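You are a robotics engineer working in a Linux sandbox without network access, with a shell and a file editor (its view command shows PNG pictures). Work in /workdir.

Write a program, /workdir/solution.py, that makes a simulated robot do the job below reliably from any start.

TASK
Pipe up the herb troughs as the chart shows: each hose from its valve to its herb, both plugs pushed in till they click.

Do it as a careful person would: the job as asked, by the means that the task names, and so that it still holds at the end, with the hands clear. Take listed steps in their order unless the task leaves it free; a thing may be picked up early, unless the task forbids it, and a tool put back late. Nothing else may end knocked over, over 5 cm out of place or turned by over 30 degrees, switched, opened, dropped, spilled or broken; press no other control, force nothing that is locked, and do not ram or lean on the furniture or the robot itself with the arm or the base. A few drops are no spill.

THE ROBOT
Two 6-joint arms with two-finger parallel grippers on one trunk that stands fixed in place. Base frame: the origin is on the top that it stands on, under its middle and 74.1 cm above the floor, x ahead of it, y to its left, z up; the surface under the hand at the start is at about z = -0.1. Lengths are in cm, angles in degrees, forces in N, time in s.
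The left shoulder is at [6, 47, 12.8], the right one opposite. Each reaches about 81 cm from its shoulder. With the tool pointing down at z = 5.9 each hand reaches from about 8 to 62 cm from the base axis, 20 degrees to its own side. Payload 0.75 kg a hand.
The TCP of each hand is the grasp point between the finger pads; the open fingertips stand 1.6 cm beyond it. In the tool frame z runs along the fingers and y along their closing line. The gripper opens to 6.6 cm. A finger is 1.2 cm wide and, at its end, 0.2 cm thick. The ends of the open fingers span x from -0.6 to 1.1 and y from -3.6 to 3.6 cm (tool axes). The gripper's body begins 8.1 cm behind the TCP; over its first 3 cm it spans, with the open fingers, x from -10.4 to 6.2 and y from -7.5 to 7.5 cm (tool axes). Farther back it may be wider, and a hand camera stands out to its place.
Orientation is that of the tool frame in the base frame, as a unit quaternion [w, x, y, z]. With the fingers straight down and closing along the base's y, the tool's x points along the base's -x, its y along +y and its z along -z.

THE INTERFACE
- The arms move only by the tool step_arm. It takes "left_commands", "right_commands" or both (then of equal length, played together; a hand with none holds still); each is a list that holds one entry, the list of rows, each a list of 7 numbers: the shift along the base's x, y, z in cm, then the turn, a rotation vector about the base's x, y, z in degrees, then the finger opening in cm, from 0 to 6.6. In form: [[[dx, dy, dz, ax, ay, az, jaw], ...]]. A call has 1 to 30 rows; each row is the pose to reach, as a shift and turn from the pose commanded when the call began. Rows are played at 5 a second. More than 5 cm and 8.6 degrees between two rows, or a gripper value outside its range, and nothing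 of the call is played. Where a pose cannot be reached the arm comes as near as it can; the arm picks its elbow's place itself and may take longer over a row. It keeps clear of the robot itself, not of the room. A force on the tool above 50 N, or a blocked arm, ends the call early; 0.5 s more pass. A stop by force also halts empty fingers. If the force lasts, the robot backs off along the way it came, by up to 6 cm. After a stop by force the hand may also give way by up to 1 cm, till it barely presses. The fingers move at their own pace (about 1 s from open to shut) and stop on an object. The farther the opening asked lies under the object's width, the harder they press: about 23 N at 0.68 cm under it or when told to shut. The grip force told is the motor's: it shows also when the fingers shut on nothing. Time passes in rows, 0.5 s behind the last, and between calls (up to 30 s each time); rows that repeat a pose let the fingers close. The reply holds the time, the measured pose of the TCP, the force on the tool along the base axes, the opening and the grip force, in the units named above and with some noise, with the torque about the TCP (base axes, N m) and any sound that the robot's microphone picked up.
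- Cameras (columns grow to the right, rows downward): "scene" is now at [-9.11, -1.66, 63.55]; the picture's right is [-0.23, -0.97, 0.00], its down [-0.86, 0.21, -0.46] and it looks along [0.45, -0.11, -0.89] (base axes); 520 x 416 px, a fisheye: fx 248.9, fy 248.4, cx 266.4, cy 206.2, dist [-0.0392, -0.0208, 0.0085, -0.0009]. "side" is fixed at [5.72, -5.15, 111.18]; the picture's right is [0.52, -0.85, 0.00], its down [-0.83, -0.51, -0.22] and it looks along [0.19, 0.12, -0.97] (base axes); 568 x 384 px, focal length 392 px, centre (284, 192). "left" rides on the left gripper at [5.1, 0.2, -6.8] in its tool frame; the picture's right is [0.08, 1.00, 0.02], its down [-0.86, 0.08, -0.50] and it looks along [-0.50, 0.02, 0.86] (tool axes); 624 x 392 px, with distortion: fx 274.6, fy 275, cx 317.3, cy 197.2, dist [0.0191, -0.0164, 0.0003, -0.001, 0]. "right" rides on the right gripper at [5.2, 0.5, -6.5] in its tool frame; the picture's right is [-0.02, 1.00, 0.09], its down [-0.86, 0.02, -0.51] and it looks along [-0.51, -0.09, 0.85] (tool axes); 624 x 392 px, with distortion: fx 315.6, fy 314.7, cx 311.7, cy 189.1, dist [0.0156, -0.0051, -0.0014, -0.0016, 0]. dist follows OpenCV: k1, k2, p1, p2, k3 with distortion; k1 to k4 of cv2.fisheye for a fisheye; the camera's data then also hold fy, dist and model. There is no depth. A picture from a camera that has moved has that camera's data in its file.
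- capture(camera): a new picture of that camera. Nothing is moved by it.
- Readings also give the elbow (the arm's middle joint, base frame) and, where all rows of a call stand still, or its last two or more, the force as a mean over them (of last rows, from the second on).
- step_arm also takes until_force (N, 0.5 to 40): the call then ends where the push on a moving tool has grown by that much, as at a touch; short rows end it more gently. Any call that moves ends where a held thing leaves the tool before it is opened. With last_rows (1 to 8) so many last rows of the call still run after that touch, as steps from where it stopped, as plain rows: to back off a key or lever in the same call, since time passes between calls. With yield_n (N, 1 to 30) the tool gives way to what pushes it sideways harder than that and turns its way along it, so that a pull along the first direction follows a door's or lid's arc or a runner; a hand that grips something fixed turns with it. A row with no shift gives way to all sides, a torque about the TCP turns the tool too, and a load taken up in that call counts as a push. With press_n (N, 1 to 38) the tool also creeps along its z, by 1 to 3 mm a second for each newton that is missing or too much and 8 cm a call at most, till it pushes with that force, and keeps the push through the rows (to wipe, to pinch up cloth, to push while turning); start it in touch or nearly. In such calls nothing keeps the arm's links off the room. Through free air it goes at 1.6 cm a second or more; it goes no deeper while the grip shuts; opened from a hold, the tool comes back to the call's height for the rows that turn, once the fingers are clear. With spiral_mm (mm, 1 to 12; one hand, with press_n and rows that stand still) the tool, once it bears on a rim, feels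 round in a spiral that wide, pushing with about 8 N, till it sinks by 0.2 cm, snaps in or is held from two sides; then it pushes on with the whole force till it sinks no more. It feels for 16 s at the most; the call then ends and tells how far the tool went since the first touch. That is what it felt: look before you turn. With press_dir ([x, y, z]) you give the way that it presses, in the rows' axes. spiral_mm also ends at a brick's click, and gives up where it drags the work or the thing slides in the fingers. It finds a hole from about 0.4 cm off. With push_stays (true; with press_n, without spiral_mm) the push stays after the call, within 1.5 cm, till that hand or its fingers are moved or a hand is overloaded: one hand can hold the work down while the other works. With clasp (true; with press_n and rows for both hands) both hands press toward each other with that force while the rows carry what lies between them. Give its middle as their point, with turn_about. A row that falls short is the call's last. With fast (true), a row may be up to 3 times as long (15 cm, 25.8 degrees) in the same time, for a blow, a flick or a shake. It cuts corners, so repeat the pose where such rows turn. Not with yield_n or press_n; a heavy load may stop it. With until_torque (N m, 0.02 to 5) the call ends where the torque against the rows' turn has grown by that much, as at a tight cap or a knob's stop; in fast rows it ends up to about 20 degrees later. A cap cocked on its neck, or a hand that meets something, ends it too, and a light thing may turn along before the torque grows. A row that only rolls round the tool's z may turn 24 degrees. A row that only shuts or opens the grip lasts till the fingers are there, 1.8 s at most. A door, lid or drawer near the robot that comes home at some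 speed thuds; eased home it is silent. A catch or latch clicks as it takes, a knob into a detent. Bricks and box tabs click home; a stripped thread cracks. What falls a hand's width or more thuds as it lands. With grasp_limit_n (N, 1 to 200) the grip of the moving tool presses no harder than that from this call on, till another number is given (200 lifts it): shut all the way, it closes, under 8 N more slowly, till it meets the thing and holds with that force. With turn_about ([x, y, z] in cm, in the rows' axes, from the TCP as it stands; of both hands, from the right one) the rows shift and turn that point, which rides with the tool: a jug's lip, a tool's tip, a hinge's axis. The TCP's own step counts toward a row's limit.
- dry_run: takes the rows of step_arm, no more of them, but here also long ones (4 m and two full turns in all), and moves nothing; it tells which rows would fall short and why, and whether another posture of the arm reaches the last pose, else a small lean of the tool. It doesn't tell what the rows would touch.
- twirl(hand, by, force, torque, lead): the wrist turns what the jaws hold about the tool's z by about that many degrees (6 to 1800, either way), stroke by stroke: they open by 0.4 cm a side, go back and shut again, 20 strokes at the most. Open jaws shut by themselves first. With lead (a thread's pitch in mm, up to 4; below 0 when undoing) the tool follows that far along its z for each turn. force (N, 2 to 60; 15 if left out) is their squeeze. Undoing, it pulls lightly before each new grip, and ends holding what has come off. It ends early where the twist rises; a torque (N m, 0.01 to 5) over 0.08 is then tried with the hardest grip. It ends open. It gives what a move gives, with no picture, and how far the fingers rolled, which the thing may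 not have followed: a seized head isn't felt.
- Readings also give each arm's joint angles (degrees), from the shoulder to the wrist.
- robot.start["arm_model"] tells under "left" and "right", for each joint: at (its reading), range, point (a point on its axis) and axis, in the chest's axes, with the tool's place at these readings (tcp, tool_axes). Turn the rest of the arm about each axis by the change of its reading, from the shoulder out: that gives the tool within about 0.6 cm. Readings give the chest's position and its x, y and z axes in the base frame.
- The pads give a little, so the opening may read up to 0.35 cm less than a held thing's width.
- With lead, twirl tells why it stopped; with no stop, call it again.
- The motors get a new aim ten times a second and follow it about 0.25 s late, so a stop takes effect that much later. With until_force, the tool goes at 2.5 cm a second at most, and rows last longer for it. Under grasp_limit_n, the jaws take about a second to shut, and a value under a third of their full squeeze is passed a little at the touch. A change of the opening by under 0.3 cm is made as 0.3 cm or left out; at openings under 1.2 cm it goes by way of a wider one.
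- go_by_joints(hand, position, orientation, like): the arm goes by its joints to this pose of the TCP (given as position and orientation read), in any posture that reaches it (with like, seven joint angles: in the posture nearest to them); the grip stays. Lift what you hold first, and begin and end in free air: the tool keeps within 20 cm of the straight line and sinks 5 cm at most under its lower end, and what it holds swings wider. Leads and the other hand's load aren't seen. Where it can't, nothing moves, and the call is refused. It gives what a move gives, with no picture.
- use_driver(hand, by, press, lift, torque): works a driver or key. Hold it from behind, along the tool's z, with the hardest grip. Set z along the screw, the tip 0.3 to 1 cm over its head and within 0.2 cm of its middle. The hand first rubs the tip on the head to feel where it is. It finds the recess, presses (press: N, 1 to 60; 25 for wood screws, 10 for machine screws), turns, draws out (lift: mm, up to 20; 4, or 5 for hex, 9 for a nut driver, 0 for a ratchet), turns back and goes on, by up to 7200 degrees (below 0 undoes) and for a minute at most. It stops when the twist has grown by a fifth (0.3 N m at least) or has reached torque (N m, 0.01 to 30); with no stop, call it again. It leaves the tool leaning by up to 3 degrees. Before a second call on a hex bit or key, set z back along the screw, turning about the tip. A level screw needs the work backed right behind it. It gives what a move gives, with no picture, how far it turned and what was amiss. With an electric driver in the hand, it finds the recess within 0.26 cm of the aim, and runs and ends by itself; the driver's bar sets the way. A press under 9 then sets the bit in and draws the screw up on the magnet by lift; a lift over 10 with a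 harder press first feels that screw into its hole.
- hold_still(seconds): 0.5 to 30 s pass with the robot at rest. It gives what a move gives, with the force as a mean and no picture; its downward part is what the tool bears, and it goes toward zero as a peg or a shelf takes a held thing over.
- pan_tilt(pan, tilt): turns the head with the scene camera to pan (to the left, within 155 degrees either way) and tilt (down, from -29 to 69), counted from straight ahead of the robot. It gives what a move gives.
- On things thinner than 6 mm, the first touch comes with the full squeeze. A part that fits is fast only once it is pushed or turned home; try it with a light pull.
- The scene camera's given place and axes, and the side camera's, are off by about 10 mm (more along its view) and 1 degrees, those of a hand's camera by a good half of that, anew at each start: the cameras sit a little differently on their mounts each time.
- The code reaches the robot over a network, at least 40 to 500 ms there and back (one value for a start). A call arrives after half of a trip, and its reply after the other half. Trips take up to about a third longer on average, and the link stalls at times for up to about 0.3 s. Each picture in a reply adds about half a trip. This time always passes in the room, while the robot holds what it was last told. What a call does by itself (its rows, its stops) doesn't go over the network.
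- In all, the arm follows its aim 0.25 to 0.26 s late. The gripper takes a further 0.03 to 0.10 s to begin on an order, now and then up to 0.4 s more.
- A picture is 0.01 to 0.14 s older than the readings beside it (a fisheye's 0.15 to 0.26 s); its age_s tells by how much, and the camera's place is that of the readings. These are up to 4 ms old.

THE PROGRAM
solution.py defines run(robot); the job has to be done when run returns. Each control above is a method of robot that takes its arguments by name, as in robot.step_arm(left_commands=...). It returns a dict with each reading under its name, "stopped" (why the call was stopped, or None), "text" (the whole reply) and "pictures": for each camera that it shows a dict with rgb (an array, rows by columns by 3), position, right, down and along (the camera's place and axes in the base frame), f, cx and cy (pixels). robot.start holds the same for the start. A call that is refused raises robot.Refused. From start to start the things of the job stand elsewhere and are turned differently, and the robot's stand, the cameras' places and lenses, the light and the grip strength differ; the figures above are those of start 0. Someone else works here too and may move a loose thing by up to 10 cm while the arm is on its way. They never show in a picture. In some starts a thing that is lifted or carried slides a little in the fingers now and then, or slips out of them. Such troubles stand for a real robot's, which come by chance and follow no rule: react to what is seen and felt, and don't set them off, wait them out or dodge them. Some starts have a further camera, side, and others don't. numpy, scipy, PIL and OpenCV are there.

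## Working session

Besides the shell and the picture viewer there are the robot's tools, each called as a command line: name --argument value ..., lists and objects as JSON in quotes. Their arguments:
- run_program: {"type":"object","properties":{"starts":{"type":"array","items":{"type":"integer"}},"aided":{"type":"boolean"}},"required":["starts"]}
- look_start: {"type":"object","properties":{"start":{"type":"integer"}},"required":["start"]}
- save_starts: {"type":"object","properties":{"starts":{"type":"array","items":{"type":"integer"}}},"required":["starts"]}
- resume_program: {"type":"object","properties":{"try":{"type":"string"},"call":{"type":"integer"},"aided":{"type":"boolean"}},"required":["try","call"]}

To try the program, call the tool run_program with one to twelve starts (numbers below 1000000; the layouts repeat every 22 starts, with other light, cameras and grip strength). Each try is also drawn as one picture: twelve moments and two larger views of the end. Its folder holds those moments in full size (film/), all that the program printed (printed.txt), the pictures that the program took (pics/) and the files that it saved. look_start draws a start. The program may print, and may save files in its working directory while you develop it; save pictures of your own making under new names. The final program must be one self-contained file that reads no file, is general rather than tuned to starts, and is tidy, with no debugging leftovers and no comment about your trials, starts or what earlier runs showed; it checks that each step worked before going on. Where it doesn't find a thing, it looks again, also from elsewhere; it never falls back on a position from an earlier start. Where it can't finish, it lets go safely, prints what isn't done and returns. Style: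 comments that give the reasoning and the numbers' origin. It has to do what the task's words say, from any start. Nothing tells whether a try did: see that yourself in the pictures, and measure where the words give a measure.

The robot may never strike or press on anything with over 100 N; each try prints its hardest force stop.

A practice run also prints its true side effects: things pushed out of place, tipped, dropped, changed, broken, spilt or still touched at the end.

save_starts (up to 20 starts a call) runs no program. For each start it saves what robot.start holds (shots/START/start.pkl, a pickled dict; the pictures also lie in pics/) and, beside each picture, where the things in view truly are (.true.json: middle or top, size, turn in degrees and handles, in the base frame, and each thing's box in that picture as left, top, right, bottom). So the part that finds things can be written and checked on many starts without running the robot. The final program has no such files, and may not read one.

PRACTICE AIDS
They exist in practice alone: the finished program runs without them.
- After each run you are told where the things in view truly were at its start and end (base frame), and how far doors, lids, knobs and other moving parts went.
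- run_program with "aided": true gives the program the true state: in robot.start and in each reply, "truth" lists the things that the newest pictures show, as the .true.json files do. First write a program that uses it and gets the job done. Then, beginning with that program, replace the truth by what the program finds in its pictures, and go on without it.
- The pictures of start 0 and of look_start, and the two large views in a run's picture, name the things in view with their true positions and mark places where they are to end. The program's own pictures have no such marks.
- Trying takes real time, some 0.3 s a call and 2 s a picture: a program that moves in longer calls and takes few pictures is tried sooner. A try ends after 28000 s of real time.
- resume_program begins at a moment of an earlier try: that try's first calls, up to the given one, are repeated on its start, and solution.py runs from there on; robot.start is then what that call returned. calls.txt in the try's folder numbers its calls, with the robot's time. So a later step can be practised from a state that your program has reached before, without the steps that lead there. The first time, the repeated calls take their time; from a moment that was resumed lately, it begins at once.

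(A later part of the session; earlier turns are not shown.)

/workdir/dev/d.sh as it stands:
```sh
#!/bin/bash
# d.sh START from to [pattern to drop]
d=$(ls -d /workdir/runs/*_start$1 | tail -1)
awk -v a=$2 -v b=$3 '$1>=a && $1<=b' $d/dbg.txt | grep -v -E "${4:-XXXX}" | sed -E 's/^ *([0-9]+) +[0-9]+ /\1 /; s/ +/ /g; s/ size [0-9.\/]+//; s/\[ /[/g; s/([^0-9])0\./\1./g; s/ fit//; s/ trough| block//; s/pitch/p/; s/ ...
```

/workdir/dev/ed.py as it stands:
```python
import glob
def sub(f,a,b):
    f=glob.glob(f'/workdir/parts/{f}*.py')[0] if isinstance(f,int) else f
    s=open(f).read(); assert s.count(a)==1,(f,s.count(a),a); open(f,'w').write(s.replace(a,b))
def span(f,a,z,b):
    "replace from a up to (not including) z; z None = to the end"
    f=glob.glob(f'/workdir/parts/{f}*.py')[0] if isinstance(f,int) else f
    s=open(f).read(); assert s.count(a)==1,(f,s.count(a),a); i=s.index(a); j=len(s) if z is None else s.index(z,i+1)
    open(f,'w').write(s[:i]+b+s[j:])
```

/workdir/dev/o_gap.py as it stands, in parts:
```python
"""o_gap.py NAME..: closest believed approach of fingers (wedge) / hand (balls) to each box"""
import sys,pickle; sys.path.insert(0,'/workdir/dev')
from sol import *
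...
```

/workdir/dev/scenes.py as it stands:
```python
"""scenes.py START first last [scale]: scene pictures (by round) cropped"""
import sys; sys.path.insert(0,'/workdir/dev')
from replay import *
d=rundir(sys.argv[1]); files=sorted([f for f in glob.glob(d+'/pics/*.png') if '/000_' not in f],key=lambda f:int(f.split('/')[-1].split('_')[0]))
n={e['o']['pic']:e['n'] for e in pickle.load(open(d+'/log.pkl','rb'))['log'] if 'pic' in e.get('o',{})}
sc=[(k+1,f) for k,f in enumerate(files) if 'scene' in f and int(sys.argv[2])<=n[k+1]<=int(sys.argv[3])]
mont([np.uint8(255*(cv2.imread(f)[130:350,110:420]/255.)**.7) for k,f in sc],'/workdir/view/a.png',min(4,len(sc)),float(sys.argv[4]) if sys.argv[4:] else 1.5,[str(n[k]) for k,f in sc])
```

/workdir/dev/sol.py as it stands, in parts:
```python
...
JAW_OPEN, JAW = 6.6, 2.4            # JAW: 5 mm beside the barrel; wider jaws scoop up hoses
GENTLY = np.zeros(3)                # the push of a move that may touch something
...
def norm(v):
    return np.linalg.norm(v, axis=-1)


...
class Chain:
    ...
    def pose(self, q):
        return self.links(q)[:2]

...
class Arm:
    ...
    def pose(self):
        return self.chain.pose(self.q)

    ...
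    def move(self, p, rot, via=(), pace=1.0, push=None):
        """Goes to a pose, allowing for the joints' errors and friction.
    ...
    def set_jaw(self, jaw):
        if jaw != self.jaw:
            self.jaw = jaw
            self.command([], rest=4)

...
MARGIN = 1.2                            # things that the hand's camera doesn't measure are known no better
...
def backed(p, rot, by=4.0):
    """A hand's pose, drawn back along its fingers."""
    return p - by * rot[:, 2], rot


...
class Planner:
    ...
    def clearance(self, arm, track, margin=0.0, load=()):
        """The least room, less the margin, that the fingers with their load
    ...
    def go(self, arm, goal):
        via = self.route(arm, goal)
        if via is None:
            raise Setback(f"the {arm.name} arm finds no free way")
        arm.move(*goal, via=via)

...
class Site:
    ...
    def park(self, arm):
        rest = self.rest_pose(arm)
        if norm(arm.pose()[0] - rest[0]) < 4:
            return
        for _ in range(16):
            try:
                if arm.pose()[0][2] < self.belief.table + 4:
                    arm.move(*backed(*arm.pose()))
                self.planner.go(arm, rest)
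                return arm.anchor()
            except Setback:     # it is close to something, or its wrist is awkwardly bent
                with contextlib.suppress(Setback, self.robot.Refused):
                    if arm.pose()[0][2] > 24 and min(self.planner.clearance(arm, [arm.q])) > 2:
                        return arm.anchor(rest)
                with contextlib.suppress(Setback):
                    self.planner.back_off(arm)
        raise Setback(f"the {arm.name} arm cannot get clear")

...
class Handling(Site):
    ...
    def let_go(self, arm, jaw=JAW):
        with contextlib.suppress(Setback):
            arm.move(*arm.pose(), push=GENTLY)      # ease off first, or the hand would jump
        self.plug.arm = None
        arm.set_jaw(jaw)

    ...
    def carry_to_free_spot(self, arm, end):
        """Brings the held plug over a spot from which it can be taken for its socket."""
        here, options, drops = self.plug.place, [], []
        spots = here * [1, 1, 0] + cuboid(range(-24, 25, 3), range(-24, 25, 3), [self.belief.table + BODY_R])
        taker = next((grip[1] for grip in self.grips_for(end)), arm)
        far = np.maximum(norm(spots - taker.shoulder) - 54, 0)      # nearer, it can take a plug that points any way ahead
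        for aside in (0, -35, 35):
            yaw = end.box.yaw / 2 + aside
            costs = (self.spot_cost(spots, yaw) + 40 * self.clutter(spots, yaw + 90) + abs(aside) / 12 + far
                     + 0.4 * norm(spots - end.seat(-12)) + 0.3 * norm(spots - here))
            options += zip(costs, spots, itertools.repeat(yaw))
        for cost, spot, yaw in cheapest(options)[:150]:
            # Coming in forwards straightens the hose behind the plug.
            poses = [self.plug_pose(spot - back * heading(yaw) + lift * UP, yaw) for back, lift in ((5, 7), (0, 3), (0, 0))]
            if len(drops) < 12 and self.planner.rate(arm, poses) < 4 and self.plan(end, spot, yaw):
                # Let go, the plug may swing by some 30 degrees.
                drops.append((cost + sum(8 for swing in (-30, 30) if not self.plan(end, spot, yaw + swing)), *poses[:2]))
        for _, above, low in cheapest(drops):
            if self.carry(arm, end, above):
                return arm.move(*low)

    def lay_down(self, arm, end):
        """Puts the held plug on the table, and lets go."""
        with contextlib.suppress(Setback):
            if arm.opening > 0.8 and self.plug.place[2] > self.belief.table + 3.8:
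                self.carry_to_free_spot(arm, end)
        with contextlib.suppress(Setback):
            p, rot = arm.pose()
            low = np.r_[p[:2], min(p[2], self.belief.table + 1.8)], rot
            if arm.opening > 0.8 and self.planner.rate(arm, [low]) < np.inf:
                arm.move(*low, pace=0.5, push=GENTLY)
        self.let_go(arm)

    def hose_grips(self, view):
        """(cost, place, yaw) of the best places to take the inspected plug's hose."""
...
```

```bash
cd /workdir; python3 - <<'E'
import sys; sys.path.insert(0,'/workdir/dev')
from ed import *
sub(60,'''                    arm.move(*backed(*arm.pose()))
                self.planner.go(arm, rest)''','''                    arm.move(*backed(*arm.pose()))
                arm.set_jaw(JAW)
                self.planner.go(arm, rest)''')
sub(60,'''                arm.move(*low, pace=0.5, push=GENTLY)
        self.let_go(arm)
''','''                arm.move(*low, pace=0.5, push=GENTLY)
        # A bent hose turns the plug crosswise, and would wedge it between fingers that open less than its length.
        self.let_go(arm, np.clip(JAW + 2 * self.planner.clearance(arm, [arm.q], MARGIN)[0], JAW, 5.2))
''')
sub(60,'''        far = np.maximum(norm(spots - taker.shoulder) - 54, 0)      # nearer, it can take a plug that points any way ahead
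''','''        # Within 54 cm it can take a plug that points any way ahead; that counts for more with each try.
        far = np.maximum(norm(spots - taker.shoulder) - 54, 0) * max(2 * end.setbacks, 1)
''')
E
dev/d.sh 103 480 700 "Plug ok|shut|gripped| p[0-9]+ short" | cut -c1-120 | sed -E 's/ y -?[0-9]+ p -?[0-9]+$//' | awk '{printf "%s; ", $0} END {print ""}' | fold -w 4000
```

```text
482 sight [.07 -.01 -.03] true [.15 -.09 -.09]; 482 twist 22 d.7 2.00; 485 sight [.09 .02 -.01] true [.08 .03 -.09]; 485 twist -22 d.9 2.50; 488 sight [.09 .02 -.04] true [.15 .14 -.05]; 488 twist 22 d.9 2.00; 491 sight [.11 .01 -.02] true [.06 .07 -.05]; 491 twist -22 d1.1 2.50; 494 sight [.09 .02 -.03] true [.12 .03 -.05]; 494 twist 22 d.9 2.00; 497 sight [.1 -.01 -.03] true [.18 -. -.09]; 497 twist -22 d1.0 2.50; 500 sight [.11 . -.03] true [.17 .03 -.05]; 500 twist 22 d1.1 2.00; 503 sight [.13 -.03 -.03] true [.14 -.07 -.05]; 503 twist -22 d1.3 2.00; 506 sight [.12 -. -.03] true [.13 -.04 .01]; 506 twist 22 d1.2 2.00; 509 sight [.13 -.01 -.03] true [.2 .05 -.05]; 509 twist -22 d1.3 2.00; 512 sight [.07 .03 -.04] true [.1 -.01 -.09]; 513 sight [.06 .04 -.05] true [.1 -.01 -.09]; 514 work_in -> False; 516 sight [-3.6 -.02 .14] true [-3.37 -.17 .11]; 518 sight [-2.28 .04 .04] true [-2.13 -.03 .01]; 520 sight [-1.34 -.03 .05] true [-1.21 -.12 .01]; 522 sight [-.57 -.07 .14] true [-.49 -.11 .11]; 523 work_in roll -10; 524 sight [-.1 -.06 .16] true [.01 -.12 .11]; 524 twist 8 d.0 2.00; 527 sight [-.04 -.02 .15] true [-.08 -.05 .11]; 527 twist -8 d.0 2.00; 530 sight [-.01 -.02 .11] true [.07 -.14 .11]; 530 twist 22 d.0 2.00; 533 sight [-.04 -.05 .16] true [-.12 -.04 .11]; 534 sight [-.06 -.04 .16] true [-.12 -.04 .11]; 535 work_in -> False; 537 sight [-3.48 .14 -.04] true [-3.53 .17 -.09];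 539 sight [-2.3 .17 -.35] true [-2.32 .27 -.39]; 541 sight [-1.26 -.08 -.05] true [-1.23 -.05 -.09]; 543 sight [-.74 -. -.13] true [-.7 .02 -.19]; 544 work_in roll -10; 545 sight [-.05 -.07 -.08] true [-.07 -.09 -.09]; 545 twist 8 d.0 2.00; 548 sight [.06 .04 -.07] true [.06 .03 -.09]; 548 twist -8 d.6 2.00; 551 sight [.09 -.02 -.09] true [.07 -.03 -.09]; 551 twist 22 d.9 2.00; 553 sight [.13 -.03 -.07] true [.05 -.01 -.09]; 553 twist -22 d1.3 2.00; 555 sight [.15 -.02 -.07] true [.11 .06 -.09]; 555 twist 22 d1.5 2.00; 557 sight [.09 -.07 -.08] true [.02 -.05 -.09]; 558 sight [.06 -.06 -.08] true [.02 -.05 -.09]; 559 work_in -> False; 559 PRINT the red plug at the short: the plug does not go in; 559 LAY DOWN; 575 CONNECT the blue plug at the short 4.28 CHECK reseat; 577 DEPTH the blue plug at the short .90; 577 PICK left blue [44.01 31.21 4.55 66.05 -.19] 28; 587 work_in roll 0; 588 sight [.72 -.02 -. ] true [.81 . -.02]; 588 CHECK draw_box the blue plug at the short [-1.32 -6.36 -17.8 ]; 590 sight [.68 -.05 -.02] true [.83 -.06 -.02]; 592 sight [.65 -.06 -.01] true [.79 -.01 -.02]; 594 sight [.63 -.06 -.01] true [.83 -.1 -.02]; 596 sight [.63 -.07 -.02] true [.83 -.1 -.05]; 598 sight [.71 -.03 . ] true [.81 -.07 -.05]; 600 sight [.65 -.06 -.01] true [.85 -.13 .05]; 602 sight [.73 -.03 -.01] true [.81 -.04 .05]; 604 sight [.67 -.06 -.02] true [.83 -.06 .05]; 606 sight [.74 -.02 -.01] true [.89 .07 .05]; 608 sight [.68 -.06 -.03] true [.92 -.03 .05]; 610 sight [.68 -.05 -.04] true [.81 . .01]; 612 sight [.66 -.06 -.03] true [.81 -.04 .01]; 614 sight [.66 -.07 -.04] true [.81 -.04 .01]; 616 sight [.65 -.08 -.04] true [.79 -.01 .01]; 618 sight [.75 -.02 -.02] true [.89 .03 .01]; 620 sight [.68 -.06 -.02] true [.79 -.01 .01]; 622 sight [.73 -.04 -.02] true [.81 -.08 .01]; 622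 CHECK drawn [-.1 -2.63 -17.23] err [.68 -.65 -.13 -.76]; 622 work_in -> True; 628 CONNECT the blue plug at the short 4.28 CHECK reseat; 630 DEPTH the blue plug at the short .93; 630 PICK left blue [42.76 27.59 4.54 64.31 -1.22] 28; 640 work_in roll 0; 641 sight [.76 -.01 -.02] true [.81 -.04 .01]; 641 CHECK draw_box the blue plug at the short [-.09 -2.7 -17.86]; 643 sight [.66 -.06 -.04] true [.81 -.07 .05]; 645 sight [.64 -.07 -.03] true [.77 .02 .05]; 647 sight [.63 -.08 -.02] true [.79 -.05 .01]; 649 sight [.72 -.04 -. ] true [.79 -.05 .01]; 649 CHECK drawn [-.01 -2.54 -16.38] err [.7 -.64 -.12 -.61]; 649 work_in -> True; 655 CONNECT the blue plug at the short 4.28 CHECK reseat; 657 DEPTH the blue plug at the short .91; 657 PICK left blue [42.6 27.57 4.54 63.33 -.69] 28; 66
8 work_in roll 0; 669 sight [.73 -.02 -.02] true [.79 -.01 -.05]; 669 CHECK draw_box the blue plug at the short [-.01 -2.59 -16.95]; 671 sight [.63 -.08 -.03] true [.81 -.07 .05]; 673 sight [.62 -.08 -.02] true [.79 -.05 .05]; 675 sight [.62 -.08 -.02] true [.79 -.05 .05]; 677 sight [.71 -.04 -. ] true [.75 .01 .05]; 679 sight [.64 -.07 -.01] true [.81 -.07 -.05]; 681 sight [.73 -.03 -.01] true [.86 .02 .05]; 681 CHECK drawn [.39 -1.72 -14.75] err [.7 -.67 -.11 -1.24]; 681 work_in -> True; 687 CANDS p243 ol(38,-30,50) ov(34,-30,20) rs(33,23,40) wl(34,-15,30) wv(32,-5,20); 687 FETCH the red plug at the short [33.04 22.99 .49]; 689 WAY red p244 [. . . .]; 689 PICK left red [33.26 22.76 .71 37.92 .57] .00 17; 
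```

```bash
cd /workdir; dev/d.sh 103 0 1280 | grep -E "FETCH|CONNECT|LAY|PULL|work_in ->|heard thud|CHECK|PRINT" | cut -c1-130 | sed -n 1,45p; python3 dev/scenes.py 103 330 900 1.5
```

```text
50 CHECK shift [. -3.5 -17. ] [. -3.5 -17. ] left 1.00 25
77 CHECK shifted [-.02 -.78 3.83] err [.44 -.63 -.33 -.04]
80 FETCH the yellow plug at the valve [36.89 11.35 .27]
97 CONNECT the yellow plug at the valve 3.81 [. . -4. 3.]
164 work_in -> True
170 FETCH the yellow plug at the long [42.17 -.72 .33]
185 CONNECT the yellow plug at the long 7.59 [.56 -20. -4. 3. ]
226 work_in -> True
232 FETCH the blue plug at the short [35.13 29.72 .29]
247 CONNECT the blue plug at the short 4.28 [.11 -10. -4. 3. ]
294 work_in -> True
300 FETCH the blue plug at the valve [35.81 8.24 .35]
316 CONNECT the blue plug at the valve .00 [.42 . -4. 3. ]
357 work_in -> True
363 FETCH the red plug at the valve [30.13 15.2 .38]
378 CONNECT the red plug at the valve 7.62 [. . -4. 3.]
435 work_in -> True
441 FETCH the red plug at the short [22.97 31.25 .42]
456 CONNECT the red plug at the short -4.28 [.45 -10. -4. 3. ]
514 work_in -> False
535 work_in -> False
559 work_in -> False
559 PRINT the red plug at the short: the plug does not go in
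559 LAY DOWN
575 CONNECT the blue plug at the short 4.28 CHECK reseat
588 CHECK draw_box the blue plug at the short [-1.32 -6.36 -17.8 ]
622 CHECK drawn [-.1 -2.63 -17.23] err [.68 -.65 -.13 -.76]
622 work_in -> True
628 CONNECT the blue plug at the short 4.28 CHECK reseat
641 CHECK draw_box the blue plug at the short [-.09 -2.7 -17.86]
649 CHECK drawn [-.01 -2.54 -16.38] err [.7 -.64 -.12 -.61]
649 work_in -> True
655 CONNECT the blue plug at the short 4.28 CHECK reseat
669 CHECK draw_box the blue plug at the short [-.01 -2.59 -16.95]
681 CHECK drawn [.39 -1.72 -14.75] err [.7 -.67 -.11 -1.24]
681 work_in -> True
687 FETCH the red plug at the short [33.04 22.99 .49]
702 CONNECT the red plug at the short -4.28 [3.22 -10. -2.3 2. ]
738 CHECK draw_box the red plug at the short [.56 -4.27 -21.81]
760 CHECK drawn [.26 .16 -3.61] err [.63 -.34 -.1 -1.37]
801 CHECK draw_box the red plug at the short [.55 -5. -18.14]
817 CHECK drawn [.07 -.35 -1.74] err [.62 -.44 -.1 -1.24]
830 CHECK draw_box the red plug at the short [-.53 -1.81 -2.3 ]
830 CHECK drawn [-.53 -1.81 -2.3 ] err [.62 -.47 -.1 -1.69]
830 work_in -> True
```

View /workdir/view/a.png

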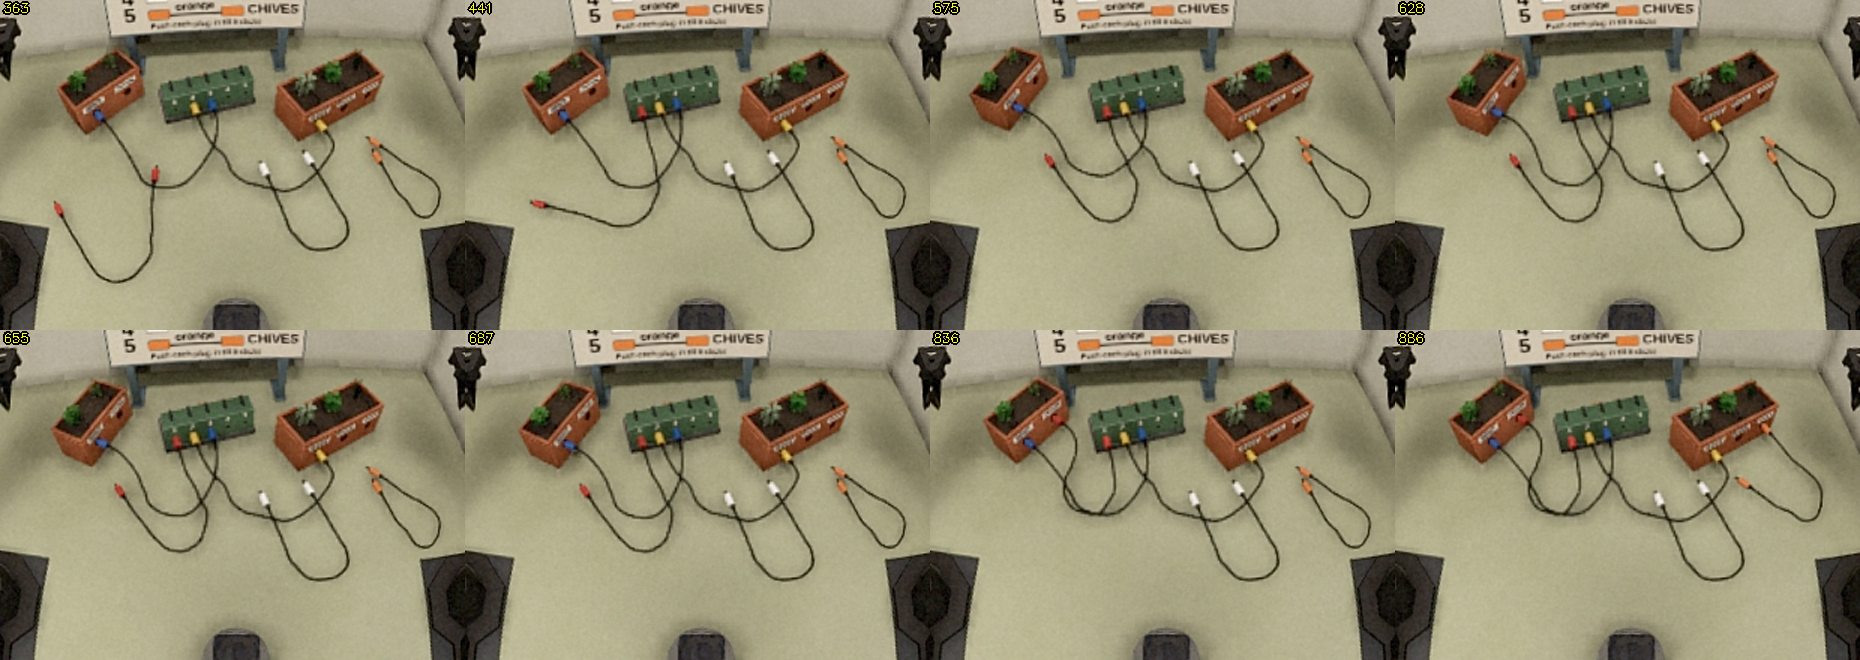

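```bash
cd /workdir; cat dev/build.sh; cat parts/10_base.py parts/20_arm.py
```

```text
#!/bin/bash
cd /workdir; cat parts/*.py > dev/sol.py
if [ -n "$1" ]; then cat dev/sol.py $* dev/devlog.py > solution.py; else cp dev/sol.py solution.py; fi
python3 -m py_compile solution.py
import collections
import contextlib
import itertools

import cv2
import numpy as np
from scipy import ndimage
from scipy.optimize import linear_sum_assignment
from scipy.spatial.transform import Rotation

# ---------------------------------------------------------------------------
# Dimensions (cm), measured on rectified pictures of the parts. All parts share
# one size factor of a few percent, which is estimated while surveying.
# ---------------------------------------------------------------------------
BODY_R, BODY_HALF = 0.70, 1.28      # the plug's coloured barrel
SPIGOT_R, TIP = 0.25, 2.275         # TIP: barrel's middle to the spigot's end
SLEEVE_R, SLEEVE_END_R = 0.45, 0.33  # the black sleeve, as long as the spigot
HOSE_R = 0.25
SEATED = 0.9                        # how deep the spigot is when it clicks
SOCKET_Z, LABEL_Z = 4.6, 7.08       # above the table, on all three boxes
HOLE_R, DISC_R = 0.29, 1.015        # a socket's hole; the black disc round it on a trough
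LABEL_HALF = (2.78, 0.73)
FACE = 4.62                         # a box's middle to its front face

UP = np.array([0.0, 0.0, 1.0])
SIGNS = np.array([-1.0, 1.0])
TOOL_DOWN = np.diag([-1.0, 1.0, -1.0])
FINGER_END = 1.6                    # fingertips beyond the TCP
JAW_OPEN, JAW = 6.6, 2.4            # JAW: 5 mm beside the barrel; wider jaws scoop up hoses
GENTLY = np.zeros(3)                # the push of a move that may touch something
COLOURS = ("red", "yellow", "blue", "white", "orange")
CAMERA_ERROR = np.array([0.8, 0.8, 1.3, 1.0, 1.0, 1.0])    # cm and degrees, as the robot's data say


class Setback(Exception):
    """A step did not work; the caller makes the hand safe and tries anew."""


def turn(vector):
    """Rotation matrix of a rotation vector in degrees."""
    return cv2.Rodrigues(np.radians(np.asarray(vector, float)))[0]


def turn_of(matrix):
    return np.degrees(Rotation.from_matrix(matrix).as_rotvec())


def square_up(matrix):
    """The rotation nearest to a matrix of rounded axes."""
    u, _, vt = np.linalg.svd(matrix)
    return u @ vt


def norm(v):
    return np.linalg.norm(v, axis=-1)


def unit(v):
    return v / (norm(v)[..., None] + 1e-12)


def ramp(value, low, high):
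    return np.clip((value - low) / (high - low), 0, 1)


def cheapest(options):
    """Sorts tuples that begin with a cost, and leaves out the impossible ones."""
    return sorted((option for option in options if option[0] < np.inf), key=lambda option: option[0])


def wrap(angle):
    return (angle + 180.0) % 360.0 - 180.0


def heading(yaw, pitch=0.0):
    yaw, pitch = np.radians(yaw), np.radians(pitch)
    return np.array([np.cos(yaw) * np.cos(pitch), np.sin(yaw) * np.cos(pitch), np.sin(pitch)])


def yaw_of(v):
    return np.degrees(np.arctan2(v[1], v[0]))


def pitch_of(v):
    return np.degrees(np.arctan2(v[2], norm(v[:2])))


def attitude(yaw, tilt):
    """Tool axes with the fingers closing across yaw and pointing forward by tilt."""
    return turn([0, 0, yaw]) @ turn([0, -tilt, 0]) @ TOOL_DOWN


def between(poses, cm, degrees):
    """Poses after the first, on straight lines through the others, at most that far apart."""
    steps = []
    for (p0, r0), (p1, r1) in zip(poses, poses[1:]):
        shift, spin = np.subtract(p1, p0), turn_of(r1 @ r0.T)
        n = max(1, int(np.ceil(max(norm(shift) / cm, norm(spin) / degrees))))
        steps += [(p0 + shift * k / n, turn(spin * k / n) @ r0) for k in range(1, n + 1)]
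    return steps


# ---------------------------------------------------------------------------
# The arms
# ---------------------------------------------------------------------------
class Chain:
    """Kinematics of one arm, from the robot's own arm model."""

    JOINTS = [0, 1, 3, 4, 5, 6]     # the model's third entry is a locked joint

    def __init__(self, model, chest):
        self.at = np.array(model["at"])[self.JOINTS]
        self.range = np.array(model["range"])[self.JOINTS]
        self.points = np.array(model["point"])[self.JOINTS] + chest
        self.axes = unit(np.array(model["axis"])[self.JOINTS])
        self.tcp = np.array(model["tcp"]) + chest
        self.tool = square_up(np.array(model["tool_axes"]).T)

    def links(self, q):
        """TCP, tool axes, and each joint's point and axis."""
        rot, shift = np.eye(3), np.zeros(3)
        points, axes = np.empty((6, 3)), np.empty((6, 3))
        for k in range(6):
            points[k], axes[k] = rot @ self.points[k] + shift, rot @ self.axes[k]
            rot = rot @ turn(self.axes[k] * (q[k] - self.at[k]))
            shift = points[k] - rot @ self.points[k]
        return rot @ self.tcp + shift, rot @ self.tool, points, axes

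    def pose(self, q):
        return self.links(q)[:2]

    def stretch(self, q):
        """How far the wrist is from the shoulder: 60.6 cm with a straight elbow."""
        points = self.links(q)[2]
        return norm(points[4] - points[1])

    def solve(self, p, rot, q):
        """Joint angles near q that give the pose, or None if there are none."""
        q = np.array(q, float)
        for _ in range(25):
            tcp, tool, points, axes = self.links(q)
            error = np.r_[p - tcp, np.degrees(cv2.Rodrigues(rot @ tool.T)[0].ravel())]
            if abs(error).max() < 2e-3:
                return q
            jac = np.vstack([np.radians(np.cross(axes, tcp - points).T), axes.T])
            step = np.linalg.solve(jac.T @ jac + 1e-5 * np.eye(6), jac.T @ error)
            q += step * min(1.0, 25.0 / abs(step).max())
        return None

    def follow(self, q, poses):
        """Joint angles for a run of poses that starts near q, or None."""
        track = []
        for p, rot in poses:
            q = self.solve(p, rot, q)
            if q is None:
                return None
            track.append(q)
        return np.array(track)

    def allows(self, track, margin):
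        """Whether there is a track, and it keeps so many degrees from the joints' ends."""
        return track is not None and ((track > self.range[:, 0] + margin) & (track < self.range[:, 1] - margin)).all()


class Friction:
    """Learns by how much each joint's command has to lead the joint.

    A joint only moves once its command leads it by a friction angle, over a
    degree at the shoulder, and it sags with its load by as much again: each is
    a centimetre at the fingers. One Kalman filter per joint fits
    lead = way * (a + b * load) + c * load + d to every move that is made.
    """

    # Starting values (degrees) from stepping each joint to and fro.
    STICK = np.array([0.15, 1.1, 0.4, 0.12, 0.15, 0.05])
    SAG = np.array([0.0, 0.6, 0.5, 0.0, 0.0, 0.0])

    def __init__(self, chain):
        self.chain = chain
        self.state = np.c_[self.STICK, np.zeros(6), self.SAG, np.zeros(6)]
        self.cov = np.array([np.diag(np.square([0.3 * k, 0.3 * k, 0.6, 0.2])) for k in self.STICK])

    def terms(self, q, way):
        _, _, points, axes = self.chain.links(q)
        load = np.cross(axes, points[5] - points)[:, 2] / 50.0    # about 1 at full stretch
        return np.c_[way, way * abs(load), load, np.ones(6)]

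    def lead(self, q, way):
        return (self.terms(q, way) * self.state).sum(axis=1)

    def learn(self, q, way, lead, usable, travel):
        for j, h in enumerate(self.terms(q, way)):
            self.cov[j, 3, 3] += 0.05 ** 2 + (0.01 * travel) ** 2
            if usable[j]:
                gain = self.cov[j] @ h / (h @ self.cov[j] @ h + 0.12 ** 2)
                self.state[j] += gain * np.clip(lead[j] - h @ self.state[j], -1.5, 1.5)
                self.cov[j] -= np.outer(gain, h @ self.cov[j])


class Arm:
    """Moves one soft arm and keeps its latest readings.

    The fingers are up to 1.5 cm and 6 degrees from where the motors say. That is
    modelled as an error in each joint: a fixed part, and a part that wanders
    with the posture. Both are learnt from what the hand's camera sees.
    """

    ROW_CM, ROW_DEG, ROWS = 4.8, 8.3, 30    # within step_arm's 5 cm, 8.6 deg, 30 rows
    STIFFNESS = np.array([270, 270, 270, 90, 90, 40])   # N cm per degree, with the fingers pinned
    WANDER = np.array([0.2, 0.3, 0.3, 0.6, 0.6, 0.6])   # degrees: a few mm each at the fingers

    def __init__(self, robot, name, belief):
        self.robot, self.name, self.belief = robot, name, belief
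        self.side = 1 if name == "left" else -1
        self.chain = Chain(robot.start["arm_model"][name], np.array(robot.start["chest position"]))
        self.shoulder, self.friction = self.chain.points[1], Friction(self.chain)
        self.offsets = belief.add(0, [1.0, 0.7, 0.7, 3.0, 3.0, 3.0])
        self.wander = belief.add(0, self.WANDER)
        self.mount = belief.add(0, 0.6 * CAMERA_ERROR)
        self.way = np.zeros(6)      # the way each joint was last turned
        self.heard_click, self.table_colour = False, None
        self.q_read = np.array(robot.start[name + "_joint angles"], float)[Chain.JOINTS]
        self.read(robot.start)
        p, rot = self.aim = self.chain.pose(self.q_read)
        place, axes = camera_pose(robot.start["pictures"][name])
        self.camera = ((place - p) @ rot, rot.T @ axes)     # in the tool's frame
        self.jaw = min(self.opening, JAW_OPEN)

    @property
    def q(self):
        return self.q_read + self.belief.x[self.offsets] + self.belief.x[self.wander]

    def pose(self):
        return self.chain.pose(self.q)

    def read(self, reply):
        w, x, y, z = reply[self.name + "_orientation"]
        self.note_pose(np.array(reply[self.name + "_position"]), Rotation.from_quat([x, y, z, w]).as_matrix(),
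                       np.array(reply[self.name + "_joint angles"], float)[Chain.JOINTS])
        self.opening = reply[self.name + "_opening"]
        heard = str(reply.get("heard"))     # a plug that is drawn out again pops
        self.heard_click = (self.heard_click or "snap" in heard or "click" in heard) and "pop" not in heard

    def note_pose(self, p, rot, near):
        # The pose is told more finely than the joint angles, so refine them by it.
        q = self.chain.solve(p, rot, near)
        q = near if q is None else q
        self.belief.fade(self.wander, np.exp(-(0.1 + abs(q - self.q_read).max()) / 60), self.WANDER)
        self.q_read = q

    def look(self):
        picture = self.robot.capture(camera=self.name)["pictures"][self.name]
        # The arm may have crept since its last reply; the camera's place tells.
        place, axes = camera_pose(picture)
        rot = axes @ self.camera[1].T
        self.note_pose(place - rot @ self.camera[0], rot, self.q_read)
        view = View(picture, self.belief, self.mount, self)
        if self.table_colour is None:
            self.table_colour = view.table_colour
        Fingers(self).hide(view)
        return view

    def look_wide(self):
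        """A picture with the fingers spread, out of the camera's way."""
        with self.opened(JAW_OPEN):
            return self.look()

    def command(self, poses, rest=2):
        """Commands straight lines through the poses (as the motors count), then rests."""
        rows = between([self.aim, *poses], self.ROW_CM, self.ROW_DEG)
        rows += [(rows or [self.aim])[-1]] * rest
        while rows:
            p0, r0 = self.aim
            # A row's turn counts from the call's start and must stay under half a turn.
            part = list(itertools.takewhile(lambda row: norm(turn_of(row[1] @ r0.T)) < 150, rows[:self.ROWS]))
            rows = rows[len(part):]
            table = [[*map(float, p - p0), *map(float, turn_of(r @ r0.T)), float(self.jaw)] for p, r in part]
            reply = self.robot.step_arm(**{self.name + "_commands": [table]})
            self.read(reply)
            self.aim = part[-1]
            if reply["stopped"]:
                self.aim = self.chain.pose(self.q_read)
                raise Setback(f"the {self.name} arm {reply['stopped']}")
            if any("out of reach" in key for key in reply):
                # The command now stands where the arm got to; how far beyond is not told.
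                self.aim = self.chain.pose(self.q_read + self.friction.lead(self.q_read, self.way))
                raise Setback(f"the {self.name} arm fell short of a pose")

    def anchor(self, pose=None):
        """Sets the commanded pose to a known one, as step_arm only takes changes. The
        arm goes there by its joints, which is safe only high up, and bends its wrist down."""
        p, rot = pose or self.aim
        x, y, z, w = Rotation.from_matrix(rot).as_quat()
        like = np.insert(self.chain.at, 2, 0.0)
        self.read(self.robot.go_by_joints(hand=self.name, position=p.tolist(), orientation=[w, x, y, z], like=like.tolist()))
        self.aim = p, rot

    def give(self, q):
        """The degrees by which each joint gives way to a newton at the fingers, along x, y and z."""
        tcp, _, points, axes = self.chain.links(q)
        return np.cross(axes, tcp - points) / self.STIFFNESS[:, None]

    def move(self, p, rot, via=(), pace=1.0, push=None):
        """Goes to a pose, allowing for the joints' errors and friction.
        push is a force (N) to exert meanwhile. It is None in free air, and only
        such moves tell anything about the friction. Returns the force that holds
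        the fingers back, judged by how far the joints stay behind."""
        start = self.q_read
        track = self.chain.follow(self.q, between([self.pose(), *via, (p, rot)], 3.0 * pace, 6.0 * pace))
        if not self.chain.allows(track, 2):
            raise Setback(f"a pose is out of the {self.name} arm's reach")
        track = track - (self.q - start)
        rows = []
        for before, q in zip([start, *track], track):
            way, self.way = self.way, np.where(abs(q - before) < 0.03, self.way, np.sign(q - before))
            lead = self.friction.lead(q, self.way)
            if push is not None:
                # Just aiming deeper would push away from the shoulder, as the arm is
                # seven times stiffer that way than across; so each joint gets its share.
                lead += self.give(q) @ push
            if pace < 1 and (way != self.way).sum() > bool(rows):
                # Joints that turn back take up their lead first, or the wrist would run ahead.
                rows.append(self.chain.pose(before + lead))
            rows.append(self.chain.pose(q + lead))
        self.command(rows)
        if push is None:
            seen = q + lead - self.q_read
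            usable = (self.way * (self.q_read - start) > 0.1) | (self.way * (seen - lead) > 0)
            self.friction.learn(self.q_read, self.way, seen, usable, abs(q - start)[:3].max())
        return np.linalg.lstsq(self.give(q), q - self.q_read, rcond=None)[0]

    def tow(self, poses, step, most, push=None):
        """Goes through the poses in steps, but turns back where a hose holds the fingers
        with over most N: it would drag a box along. A free move reads up to 2 N, seldom
        more, so a second reading has to agree. Tells whether it got through."""
        steps = [self.pose(), *between([self.pose(), *poses], step, 30)]
        for before, pose in zip(steps, steps[1:]):
            way = unit(pose[0] - before[0]) * [1, 1, 0]
            if all(self.move(*pose, push=push) @ way > most for _ in range(2)):
                self.move(*before, push=GENTLY)
                return False
        return True

    def settle(self, p, rot):
        """Goes to a pose, and corrects till it is within a millimetre."""
        for _ in range(3):
            at, axes = self.pose()
            if norm(at - p) < 0.1 and norm(turn_of(axes @ rot.T)) < 1.5:
                break
            self.move(p, rot, pace=0.3)
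            if norm(self.pose()[0] - p) > 0.9:      # a free arm misses by 0.6 cm at most
                raise Setback("something is in the hand's way")

    def set_jaw(self, jaw):
        if jaw != self.jaw:
            self.jaw = jaw
            self.command([], rest=4)

    @contextlib.contextmanager
    def opened(self, jaw):
        """Has the fingers at another opening than the usual one for a while."""
        try:
            yield self.set_jaw(jaw)
        finally:
            self.set_jaw(JAW)
```

```bash
cd /workdir; cat parts/30_view.py
```

```text
# ---------------------------------------------------------------------------
# Pictures, and learning from the outlines in them
# ---------------------------------------------------------------------------
class Belief:
    """One Kalman filter for all that is uncertain: the errors of the joints and
    cameras, the table's height, the parts' size and where the things are."""

    def __init__(self):
        self.x, self.cov = np.zeros(0), np.zeros((0, 0))
        self.room = self.add([-0.3, 1.0], [0.7, 0.025])

    @property
    def table(self):
        return self.x[self.room[0]]

    @property
    def size(self):
        return self.x[self.room[1]]

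    def add(self, values, sigma):
        index = len(self.x) + np.arange(len(sigma))
        self.x, self.cov = np.pad(self.x, (0, len(index))), np.pad(self.cov, (0, len(index)))
        self.reset(index, values, sigma)
        return index

    def reset(self, index, values, sigma):
        self.x[index] = values
        self.cov[index] = self.cov[:, index] = 0
        self.loosen(index, sigma)

    def loosen(self, index, sigma):
        self.cov[index, index] += np.square(sigma)

    def fade(self, index, keep, sigma):
        self.x[index] *= keep
        self.cov[index] *= keep
        self.cov[:, index] *= keep
        self.loosen(index, sigma * np.sqrt(1 - keep ** 2))


def camera_pose(picture):
    axes = np.array([picture["right"], picture["down"], picture["along"]], float).T
    return np.array(picture["position"], float), square_up(axes)


class View:
    """A picture with its camera, which rides on an arm if one is given."""

    def __init__(self, picture, belief, mount, arm=None):
        self.belief, self.mount, self.arm = belief, mount, arm
        self.index = np.r_[mount, arm.offsets, arm.wander] if arm else mount
        self.given = arm.camera if arm else camera_pose(picture)
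        self.f = np.array([picture["f"], picture.get("fy", picture["f"])], float)
        self.centre = np.array([picture["cx"], picture["cy"]], float)
        self.dist = np.array(picture.get("dist", np.zeros(5)), float)
        self.fisheye = picture.get("model") == "fisheye"
        self.place()
        raw = np.asarray(picture["rgb"], np.float32)
        self.table_colour = self.find_table_colour(raw)
        self.rgb = raw / self.table_colour      # this takes out exposure and colour cast
        self.grey = self.rgb.mean(axis=2)
        self.masks = colour_masks(blur(self.rgb, 0.5 if self.fisheye else 1.0))
        self.hidden = np.zeros(self.grey.shape, bool)       # where the robot hides the room

    def find_table_colour(self, raw):
        """The table is what most of the pale pixels show that look steeply down."""
        uv = np.mgrid[4:raw.shape[1]:8, 4:raw.shape[0]:8].reshape(2, -1).T
        rgb, rays = raw[uv[:, 1], uv[:, 0]], self.rays(uv)
        table = (rays[:, 2] < -0.6) & ((rays[:, 0] > 0.2) | bool(self.arm))
        known = self.arm and self.arm.table_colour
        if known is None:
            table &= (rgb.min(axis=1) > 0.4 * rgb.max(axis=1)) & (rgb.max(axis=1) > 50) & (rgb[:, 0] > 0.75 * rgb[:, 1])
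            return np.median(rgb[table] if table.any() else rgb, axis=0)
        # Close up little of it shows, and that in the hand's shadow, about half as bright.
        share = rgb / known
        table &= share.min(axis=1) > np.maximum(0.72 * share.max(axis=1), 0.3)
        return np.median(rgb[table], axis=0) if table.sum() > 100 else 0.45 * known

    def place(self):
        """Puts the camera where the belief has it; rot's columns are right, down and along."""
        (p, rot), error = self.given, self.belief.x[self.mount]
        hand, axes = self.arm.pose() if self.arm else (np.zeros(3), np.eye(3))
        self.p, self.rot = hand + axes @ (p + rot @ error[:3]), axes @ rot @ turn(error[3:])

    def project(self, points):
        c = (np.asarray(points, float) - self.p) @ self.rot
        xy = c[..., :2] / np.maximum(c[..., 2:], 0.1)
        r2, k = (xy ** 2).sum(axis=-1, keepdims=True), self.dist
        if self.fisheye:
            r = np.sqrt(r2) + 1e-9
            t = np.arctan(r)
            xy = xy * t * (1 + k[0] * t ** 2 + k[1] * t ** 4 + k[2] * t ** 6 + k[3] * t ** 8) / r
        else:
            r2 = np.minimum(r2, 3.0)    # beyond the picture the polynomial would fold back
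            shear = np.clip(xy, -2, 2) @ k[[3, 2]]
            xy = xy * (1 + k[0] * r2 + k[1] * r2 ** 2 + k[4] * r2 ** 3 + 2 * shear[..., None]) + r2 * k[[3, 2]]
        return xy * self.f + self.centre

    def rays(self, pixels):
        matrix = np.array([[self.f[0], 0, self.centre[0]], [0, self.f[1], self.centre[1]], [0, 0, 1]])
        undistort = cv2.fisheye.undistortPoints if self.fisheye else cv2.undistortPoints
        xy = undistort(np.array(pixels, float).reshape(-1, 1, 2), matrix, self.dist).reshape(-1, 2)
        return unit(np.c_[xy, np.ones(len(xy))] @ self.rot.T)

    def on_level(self, pixels, z):
        rays = self.rays(pixels)
        return self.p + rays * ((z - self.p[2]) / np.minimum(rays[:, 2:], -1e-3))

    def sample(self, image, points):
        return pixels_at(image, self.project(points))

    def fill(self, points, grow=0):
        """Mask of the points' convex hull in the picture."""
        mask = np.zeros(self.grey.shape, np.uint8)
        corners = np.clip(self.project(points), -20000, 20000).round().astype(np.int32)
        cv2.fillConvexPoly(mask, cv2.convexHull(corners), 1)
        return widen(mask, grow)


def pixels_at(image, uv):
    """The image at subpixel places, zero outside it."""
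    image, uv = np.asarray(image, np.float32), np.asarray(uv, np.float32)
    rows = uv.reshape(uv.shape[0] if uv.ndim > 2 else 1, -1, 2)
    return cv2.remap(image, rows, None, cv2.INTER_LINEAR).reshape(uv.shape[:-1] + image.shape[2:])


def widen(mask, by):
    disc = cv2.getStructuringElement(cv2.MORPH_ELLIPSE, (2 * by + 1, 2 * by + 1))
    return cv2.dilate(mask.astype(np.uint8), disc) > 0


def blur(image, sigma):
    return cv2.GaussianBlur(np.asarray(image, np.float32), (0, 0), sigma)


def blobs(mask, least):
    """The pixels (column, row) of each patch of a mask, the largest first."""
    count, labels = cv2.connectedComponents(mask.astype(np.uint8))
    areas = np.bincount(labels.ravel())
    return [np.argwhere(labels == k)[:, ::-1] for k in np.argsort(-areas) if k and areas[k] >= least]


def colour_masks(rgb):
    """Sorts pixels by colour, the table being (1, 1, 1). The limits lie in the
    gaps between the parts' clusters of hue and saturation."""
    hue, saturation, value = np.moveaxis(cv2.cvtColor(rgb, cv2.COLOR_RGB2HSV), -1, 0)
    hue = (hue + 60) % 360 - 60
    strong = (saturation > 0.42) & (value > 0.16)
    warm = strong & (hue > -22) & (hue < 33)
    red = rgb[..., 1] < 0.36 * rgb[..., 0]
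    return {"red": warm & (red | (hue < 6)),
            "orange": warm & ~red & (hue >= 6),
            "yellow": strong & (hue >= 33) & (hue < 65),
            "blue": strong & (hue > 205) & (hue < 240) & (saturation > 0.5),
            "white": (saturation < 0.42) & (rgb[..., 2] > 0.45) & (rgb[..., 2] > 0.9 * value),
            "clay": warm,
            "black": value < 0.25,
            "green": (hue > 112) & (hue < 185) & (saturation > 0.18) & (value > 0.08) & (value < 1.0)}


# Weights of red, green and blue that bring a colour out and are blind to the
# table and its shadows. Being linear, they leave a blurred edge in its place.
TINTS = {"red": (1, -0.5, -0.5), "orange": (1, 0, -1), "yellow": (0.3, 0.7, -1), "blue": (-1, 0, 1),
         "white": (0, 0, 1), "clay": (1, -0.5, -0.5), "green": (-0.8, 1, -0.2)}
TINT, DARK = 0, 1       # the two feature images in which a thing's edges are sought


class Thing:
    """Something whose pose is learnt from its outlines in a picture. A subclass
    gives colour, index (its entries in the belief), frame() and edges()."""

    def world(self, points):
        origin, axes = self.frame()
        return origin + np.asarray(points, float) @ axes.T

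    def outline(self, view, feature, corners, count, sign=1, beside=(), before=()):
        """Edge points round a convex part, as rows of place (3), outward normal in
        the picture (2) and feature. The feature falls outward if sign is 1.
        Only points are kept that show beside, or before, the other parts given."""
        corners = np.asarray(corners, float)
        uv = view.project(self.world(corners)).astype(np.float32)
        ring = cv2.convexHull(uv, returnPoints=False).ravel()
        starts, sides = corners[ring], corners[np.roll(ring, -1)] - corners[ring]
        rays = unit(self.world(starts) - view.p)
        swept = np.r_[0, np.cumsum(norm(np.roll(rays, -1, axis=0) - rays))]
        at = np.interp((np.arange(count) + 0.5) / count * swept[-1], swept, np.arange(len(swept)))
        k = at.astype(int)
        points = starts[k] + sides[k] * (at - k)[:, None]
        uv = view.project(self.world(points))
        normals = unit(view.project(self.world(points + 0.01 * unit(sides[k]))) - uv)[:, ::-1] * [sign, -sign]
        shown = np.ones(count, bool)
        for part in beside:
            shown &= pixels_at(view.fill(self.world(part), 1), uv) < 0.5
        for part in before:
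            shown &= pixels_at(view.fill(self.world(part)), uv) > 0.5
        return np.c_[points, normals, np.full(count, feature)][shown]

    def features(self, view):
        """The tint and darkness images, scaled so that a proper edge is a step of 1,
        unless that would make edges of the grain in deep shade."""
        own = view.masks[self.colour] & (~view.hidden | self.in_front)
        expected = own & view.fill(self.world(self.edges(view)[:, :3]))
        own = expected if expected.sum() > 60 else own
        if own.sum() < 20:
            return None
        tint = view.rgb @ np.float32(TINTS[self.colour])
        grain = np.median(abs(view.grey - blur(view.grey, 1.5))[own])
        return np.array([tint / max(np.median(tint[own]), 0.02), -view.grey / max(np.median(view.grey[own]), 15 * grain)])

    def follow(self, view, drift, jump, met):
        """Measures the thing again. Mostly it has only drifted; that it has jumped is
        believed only if this fits clearly better. Tells whether it was made out."""
        view.belief.loosen(self.pose, drift)
        fit, steady = best_fit(view, self), view.belief.cov.copy()
        if fit.met < 0.8:
            view.belief.loosen(self.pose, jump)
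            jumped = best_fit(view, self)
            if jumped.met > fit.met + 0.08 and jumped.worth > fit.worth + 3:
                fit = jumped
            else:
                view.belief.cov = steady
        return fit.accept(met, 5)


class Fit:
    """Moves a thing and the camera, within what the belief allows, until the
    thing's outlines lie on the picture's edges. The unknowns z are counted in
    the belief's standard deviations."""

    def __init__(self, view, thing, seed=0):
        self.view, self.thing, self.belief = view, thing, view.belief
        self.index = np.r_[view.index, thing.index].astype(int)
        self.prior = self.belief.x[self.index].copy()
        self.root = np.linalg.cholesky(self.belief.cov[np.ix_(self.index, self.index)])
        self.z = np.zeros(len(self.index))
        ahead = (thing.frame()[0] - view.p) @ view.rot[:, 2] > 2
        self.features = thing.features(view) if ahead else None
        self.clear = ~view.hidden | thing.in_front
        self.met = self.seen = 0.0
        if self.features is not None:
            # Print has dark edges too, so the colour leads the first rounds; in
            # every other search it does not, as a highlight can shift its edge.
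            self.search(np.random.default_rng(seed), lead=0 if seed % 2 else 3)
            self.refine()
            self.suppose(0 * self.z)

    def suppose(self, z):
        self.belief.x[self.index] = self.prior + self.root @ z
        self.view.place()

    def linearise(self):
        """The edge points, their pixels, and how these move with z."""
        def pixels(z):
            self.suppose(z)
            return self.view.project(self.thing.world(edges[:, :3]))

        self.suppose(self.z)
        edges = self.thing.edges(self.view)
        moved = np.stack([pixels(self.z + 1e-3 * e) for e in np.eye(len(self.z))], axis=-1)
        uv = pixels(self.z)
        return edges, uv, (moved - uv[..., None]) / 1e-3

    def search(self, rng, lead):
        """Random search that narrows round by round (cross-entropy method). It
        scores poses on edge maps that are smeared as wide as the poses scatter."""
        near = self.clear & widen(self.view.masks[self.thing.colour], 7)
        slopes = [np.dstack(np.gradient(blur(image, 1.0))[::-1] * near) for image in self.features]
        slopes = [np.clip(np.dstack([-slope, slope]) - 0.04, 0, 0.25) for slope in slopes]
        ways, scatter = None, 2.0 * np.eye(6)
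        for step in range(16):
            edges, uv, jac = self.linearise()
            inside = (abs(uv / self.view.centre - 1) < 1.1).all(axis=1)
            if inside.sum() < 8:
                return
            edges, uv, jac = edges[inside], uv[inside], jac[inside]
            if ways is None:    # a rigid thing's picture can change in six ways only
                ways = np.linalg.svd(jac.reshape(-1, len(self.z)), full_matrices=False)[2][:6]
            trials = rng.multivariate_normal(np.zeros(6), scatter, 1500)
            shifts = np.moveaxis(jac @ ways.T @ trials.T, -1, 0)
            spread = np.median(norm(shifts[:100]))
            if spread < 1.5:
                return
            width = 1 + 2 * int(np.clip(0.35 * spread, 1, 25))
            facing = np.maximum(np.c_[edges[:, 3:5], -edges[:, 3:5]], 0)
            score = -0.1 * norm(self.z + trials @ ways) ** 2
            for feature in np.unique(edges[:, 5]).astype(int)[:1 + (step >= lead)]:
                own = edges[:, 5] == feature
                smeared = width * cv2.blur(cv2.blur(slopes[feature], (width, width)), (width, width))
                hits = np.einsum("tnk,nk->tn", pixels_at(smeared, (uv + shifts)[:, own]), facing[own])
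                score += np.minimum(hits, 0.7).sum(axis=1)
            best = trials[np.argsort(-score)[:50]]
            self.z += best[:20].mean(axis=0) @ ways
            scatter = 1.3 * np.cov(best.T)

    def refine(self):
        """Gauss-Newton steps towards the steepest fall across each edge point."""
        for reach in (5, 3, 2):
            edges, uv, jac = self.linearise()
            if len(edges) < 8:
                return
            normals = edges[:, 3:5]
            offsets = np.arange(-reach - 2, reach + 2.01, 0.5)
            track = uv[:, None] + offsets[:, None] * normals[:, None]
            visible = pixels_at(self.clear, track).min(axis=1) > 0.99
            track[..., 1] += edges[:, 5:] * len(self.clear)     # the feature images lie below one another
            # Three tracks side by side even out the grain.
            aside = (normals[:, ::-1] * [1, -1])[:, None]
            profile = np.mean([pixels_at(np.vstack(self.features), track + k * aside) for k in (-1, 0, 1)], axis=0)
            fall = -2 * ndimage.gaussian_filter1d(profile, 1.4, axis=1, order=1)
            k = 3 + (fall * np.exp(-0.5 * (offsets / reach) ** 2))[:, 3:-3].argmax(axis=1)
            low, peak, high = (fall[np.arange(len(k)), k + d] for d in (-1, 0, 1))
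            gap = offsets[k] + 0.5 * np.clip(0.5 * (high - low) / np.maximum(2 * peak - low - high, 1e-6), -1, 1)
            # A sharp unit step falls by about 0.35 a pixel; grain by under 0.03.
            trust = np.clip((peak - 0.03) / 0.09, 0, 1) * visible
            # An edge is good to half a pixel, and the models to half a millimetre.
            slack = np.hypot(0.5, 0.04 * self.view.f[0] / norm(self.thing.world(edges[:, :3]) - self.view.p))
            jac = np.einsum("ni,nij->nj", normals, jac)
            for _ in range(4):
                # Neighbouring points share their errors, so each counts a quarter.
                weight = 0.25 * trust / slack ** 2 / (1 + (2 * gap / (reach * slack)) ** 2)
                self.information = jac.T @ (jac * weight[:, None]) + np.eye(len(self.z))
                step = np.linalg.solve(self.information, jac.T @ (weight * gap) - self.z)
                self.z += step
                gap = gap - jac @ step
        self.seen = visible.sum()
        self.met = ((abs(gap) < 1.5 * slack) & (trust > 0.3)).sum() / max(self.seen, 1)
        self.dev = (edges, uv, gap, trust, visible, slack)

    @property
    def worth(self):
        """The edge points met, less a toll for straining the belief."""
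        return self.met * self.seen - 0.3 * self.z @ self.z

    def values(self, index):
        """What the fit makes of some of the belief's entries."""
        x = self.belief.x.copy()
        x[self.index] = self.prior + self.root @ self.z
        return x[index]

    def accept(self, met=0.5, seen=15):
        """Lets the belief learn from the fit, if that share of that many points was met."""
        if self.met < met or self.seen < seen:
            return False
        gain = np.linalg.solve(self.root, self.belief.cov[self.index]).T
        self.belief.x += gain @ self.z
        self.belief.cov -= gain @ (np.eye(len(self.z)) - np.linalg.inv(self.information)) @ gain.T
        self.belief.cov = (self.belief.cov + self.belief.cov.T) / 2
        self.view.place()
        return True


def best_fit(view, thing):
    """Fits the thing, searching anew while the fit is poor."""
    fits = [Fit(view, thing)]
    while len(fits) < 4 and fits[-1].met < 0.8:
        fits.append(Fit(view, thing, len(fits)))
    return max(fits, key=lambda fit: fit.worth)


def learn(view, thing, met=0.6, seen=15):
    """Tells whether the thing was found; if so, the belief has learnt from it."""
    return best_fit(view, thing).accept(met, seen)
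```

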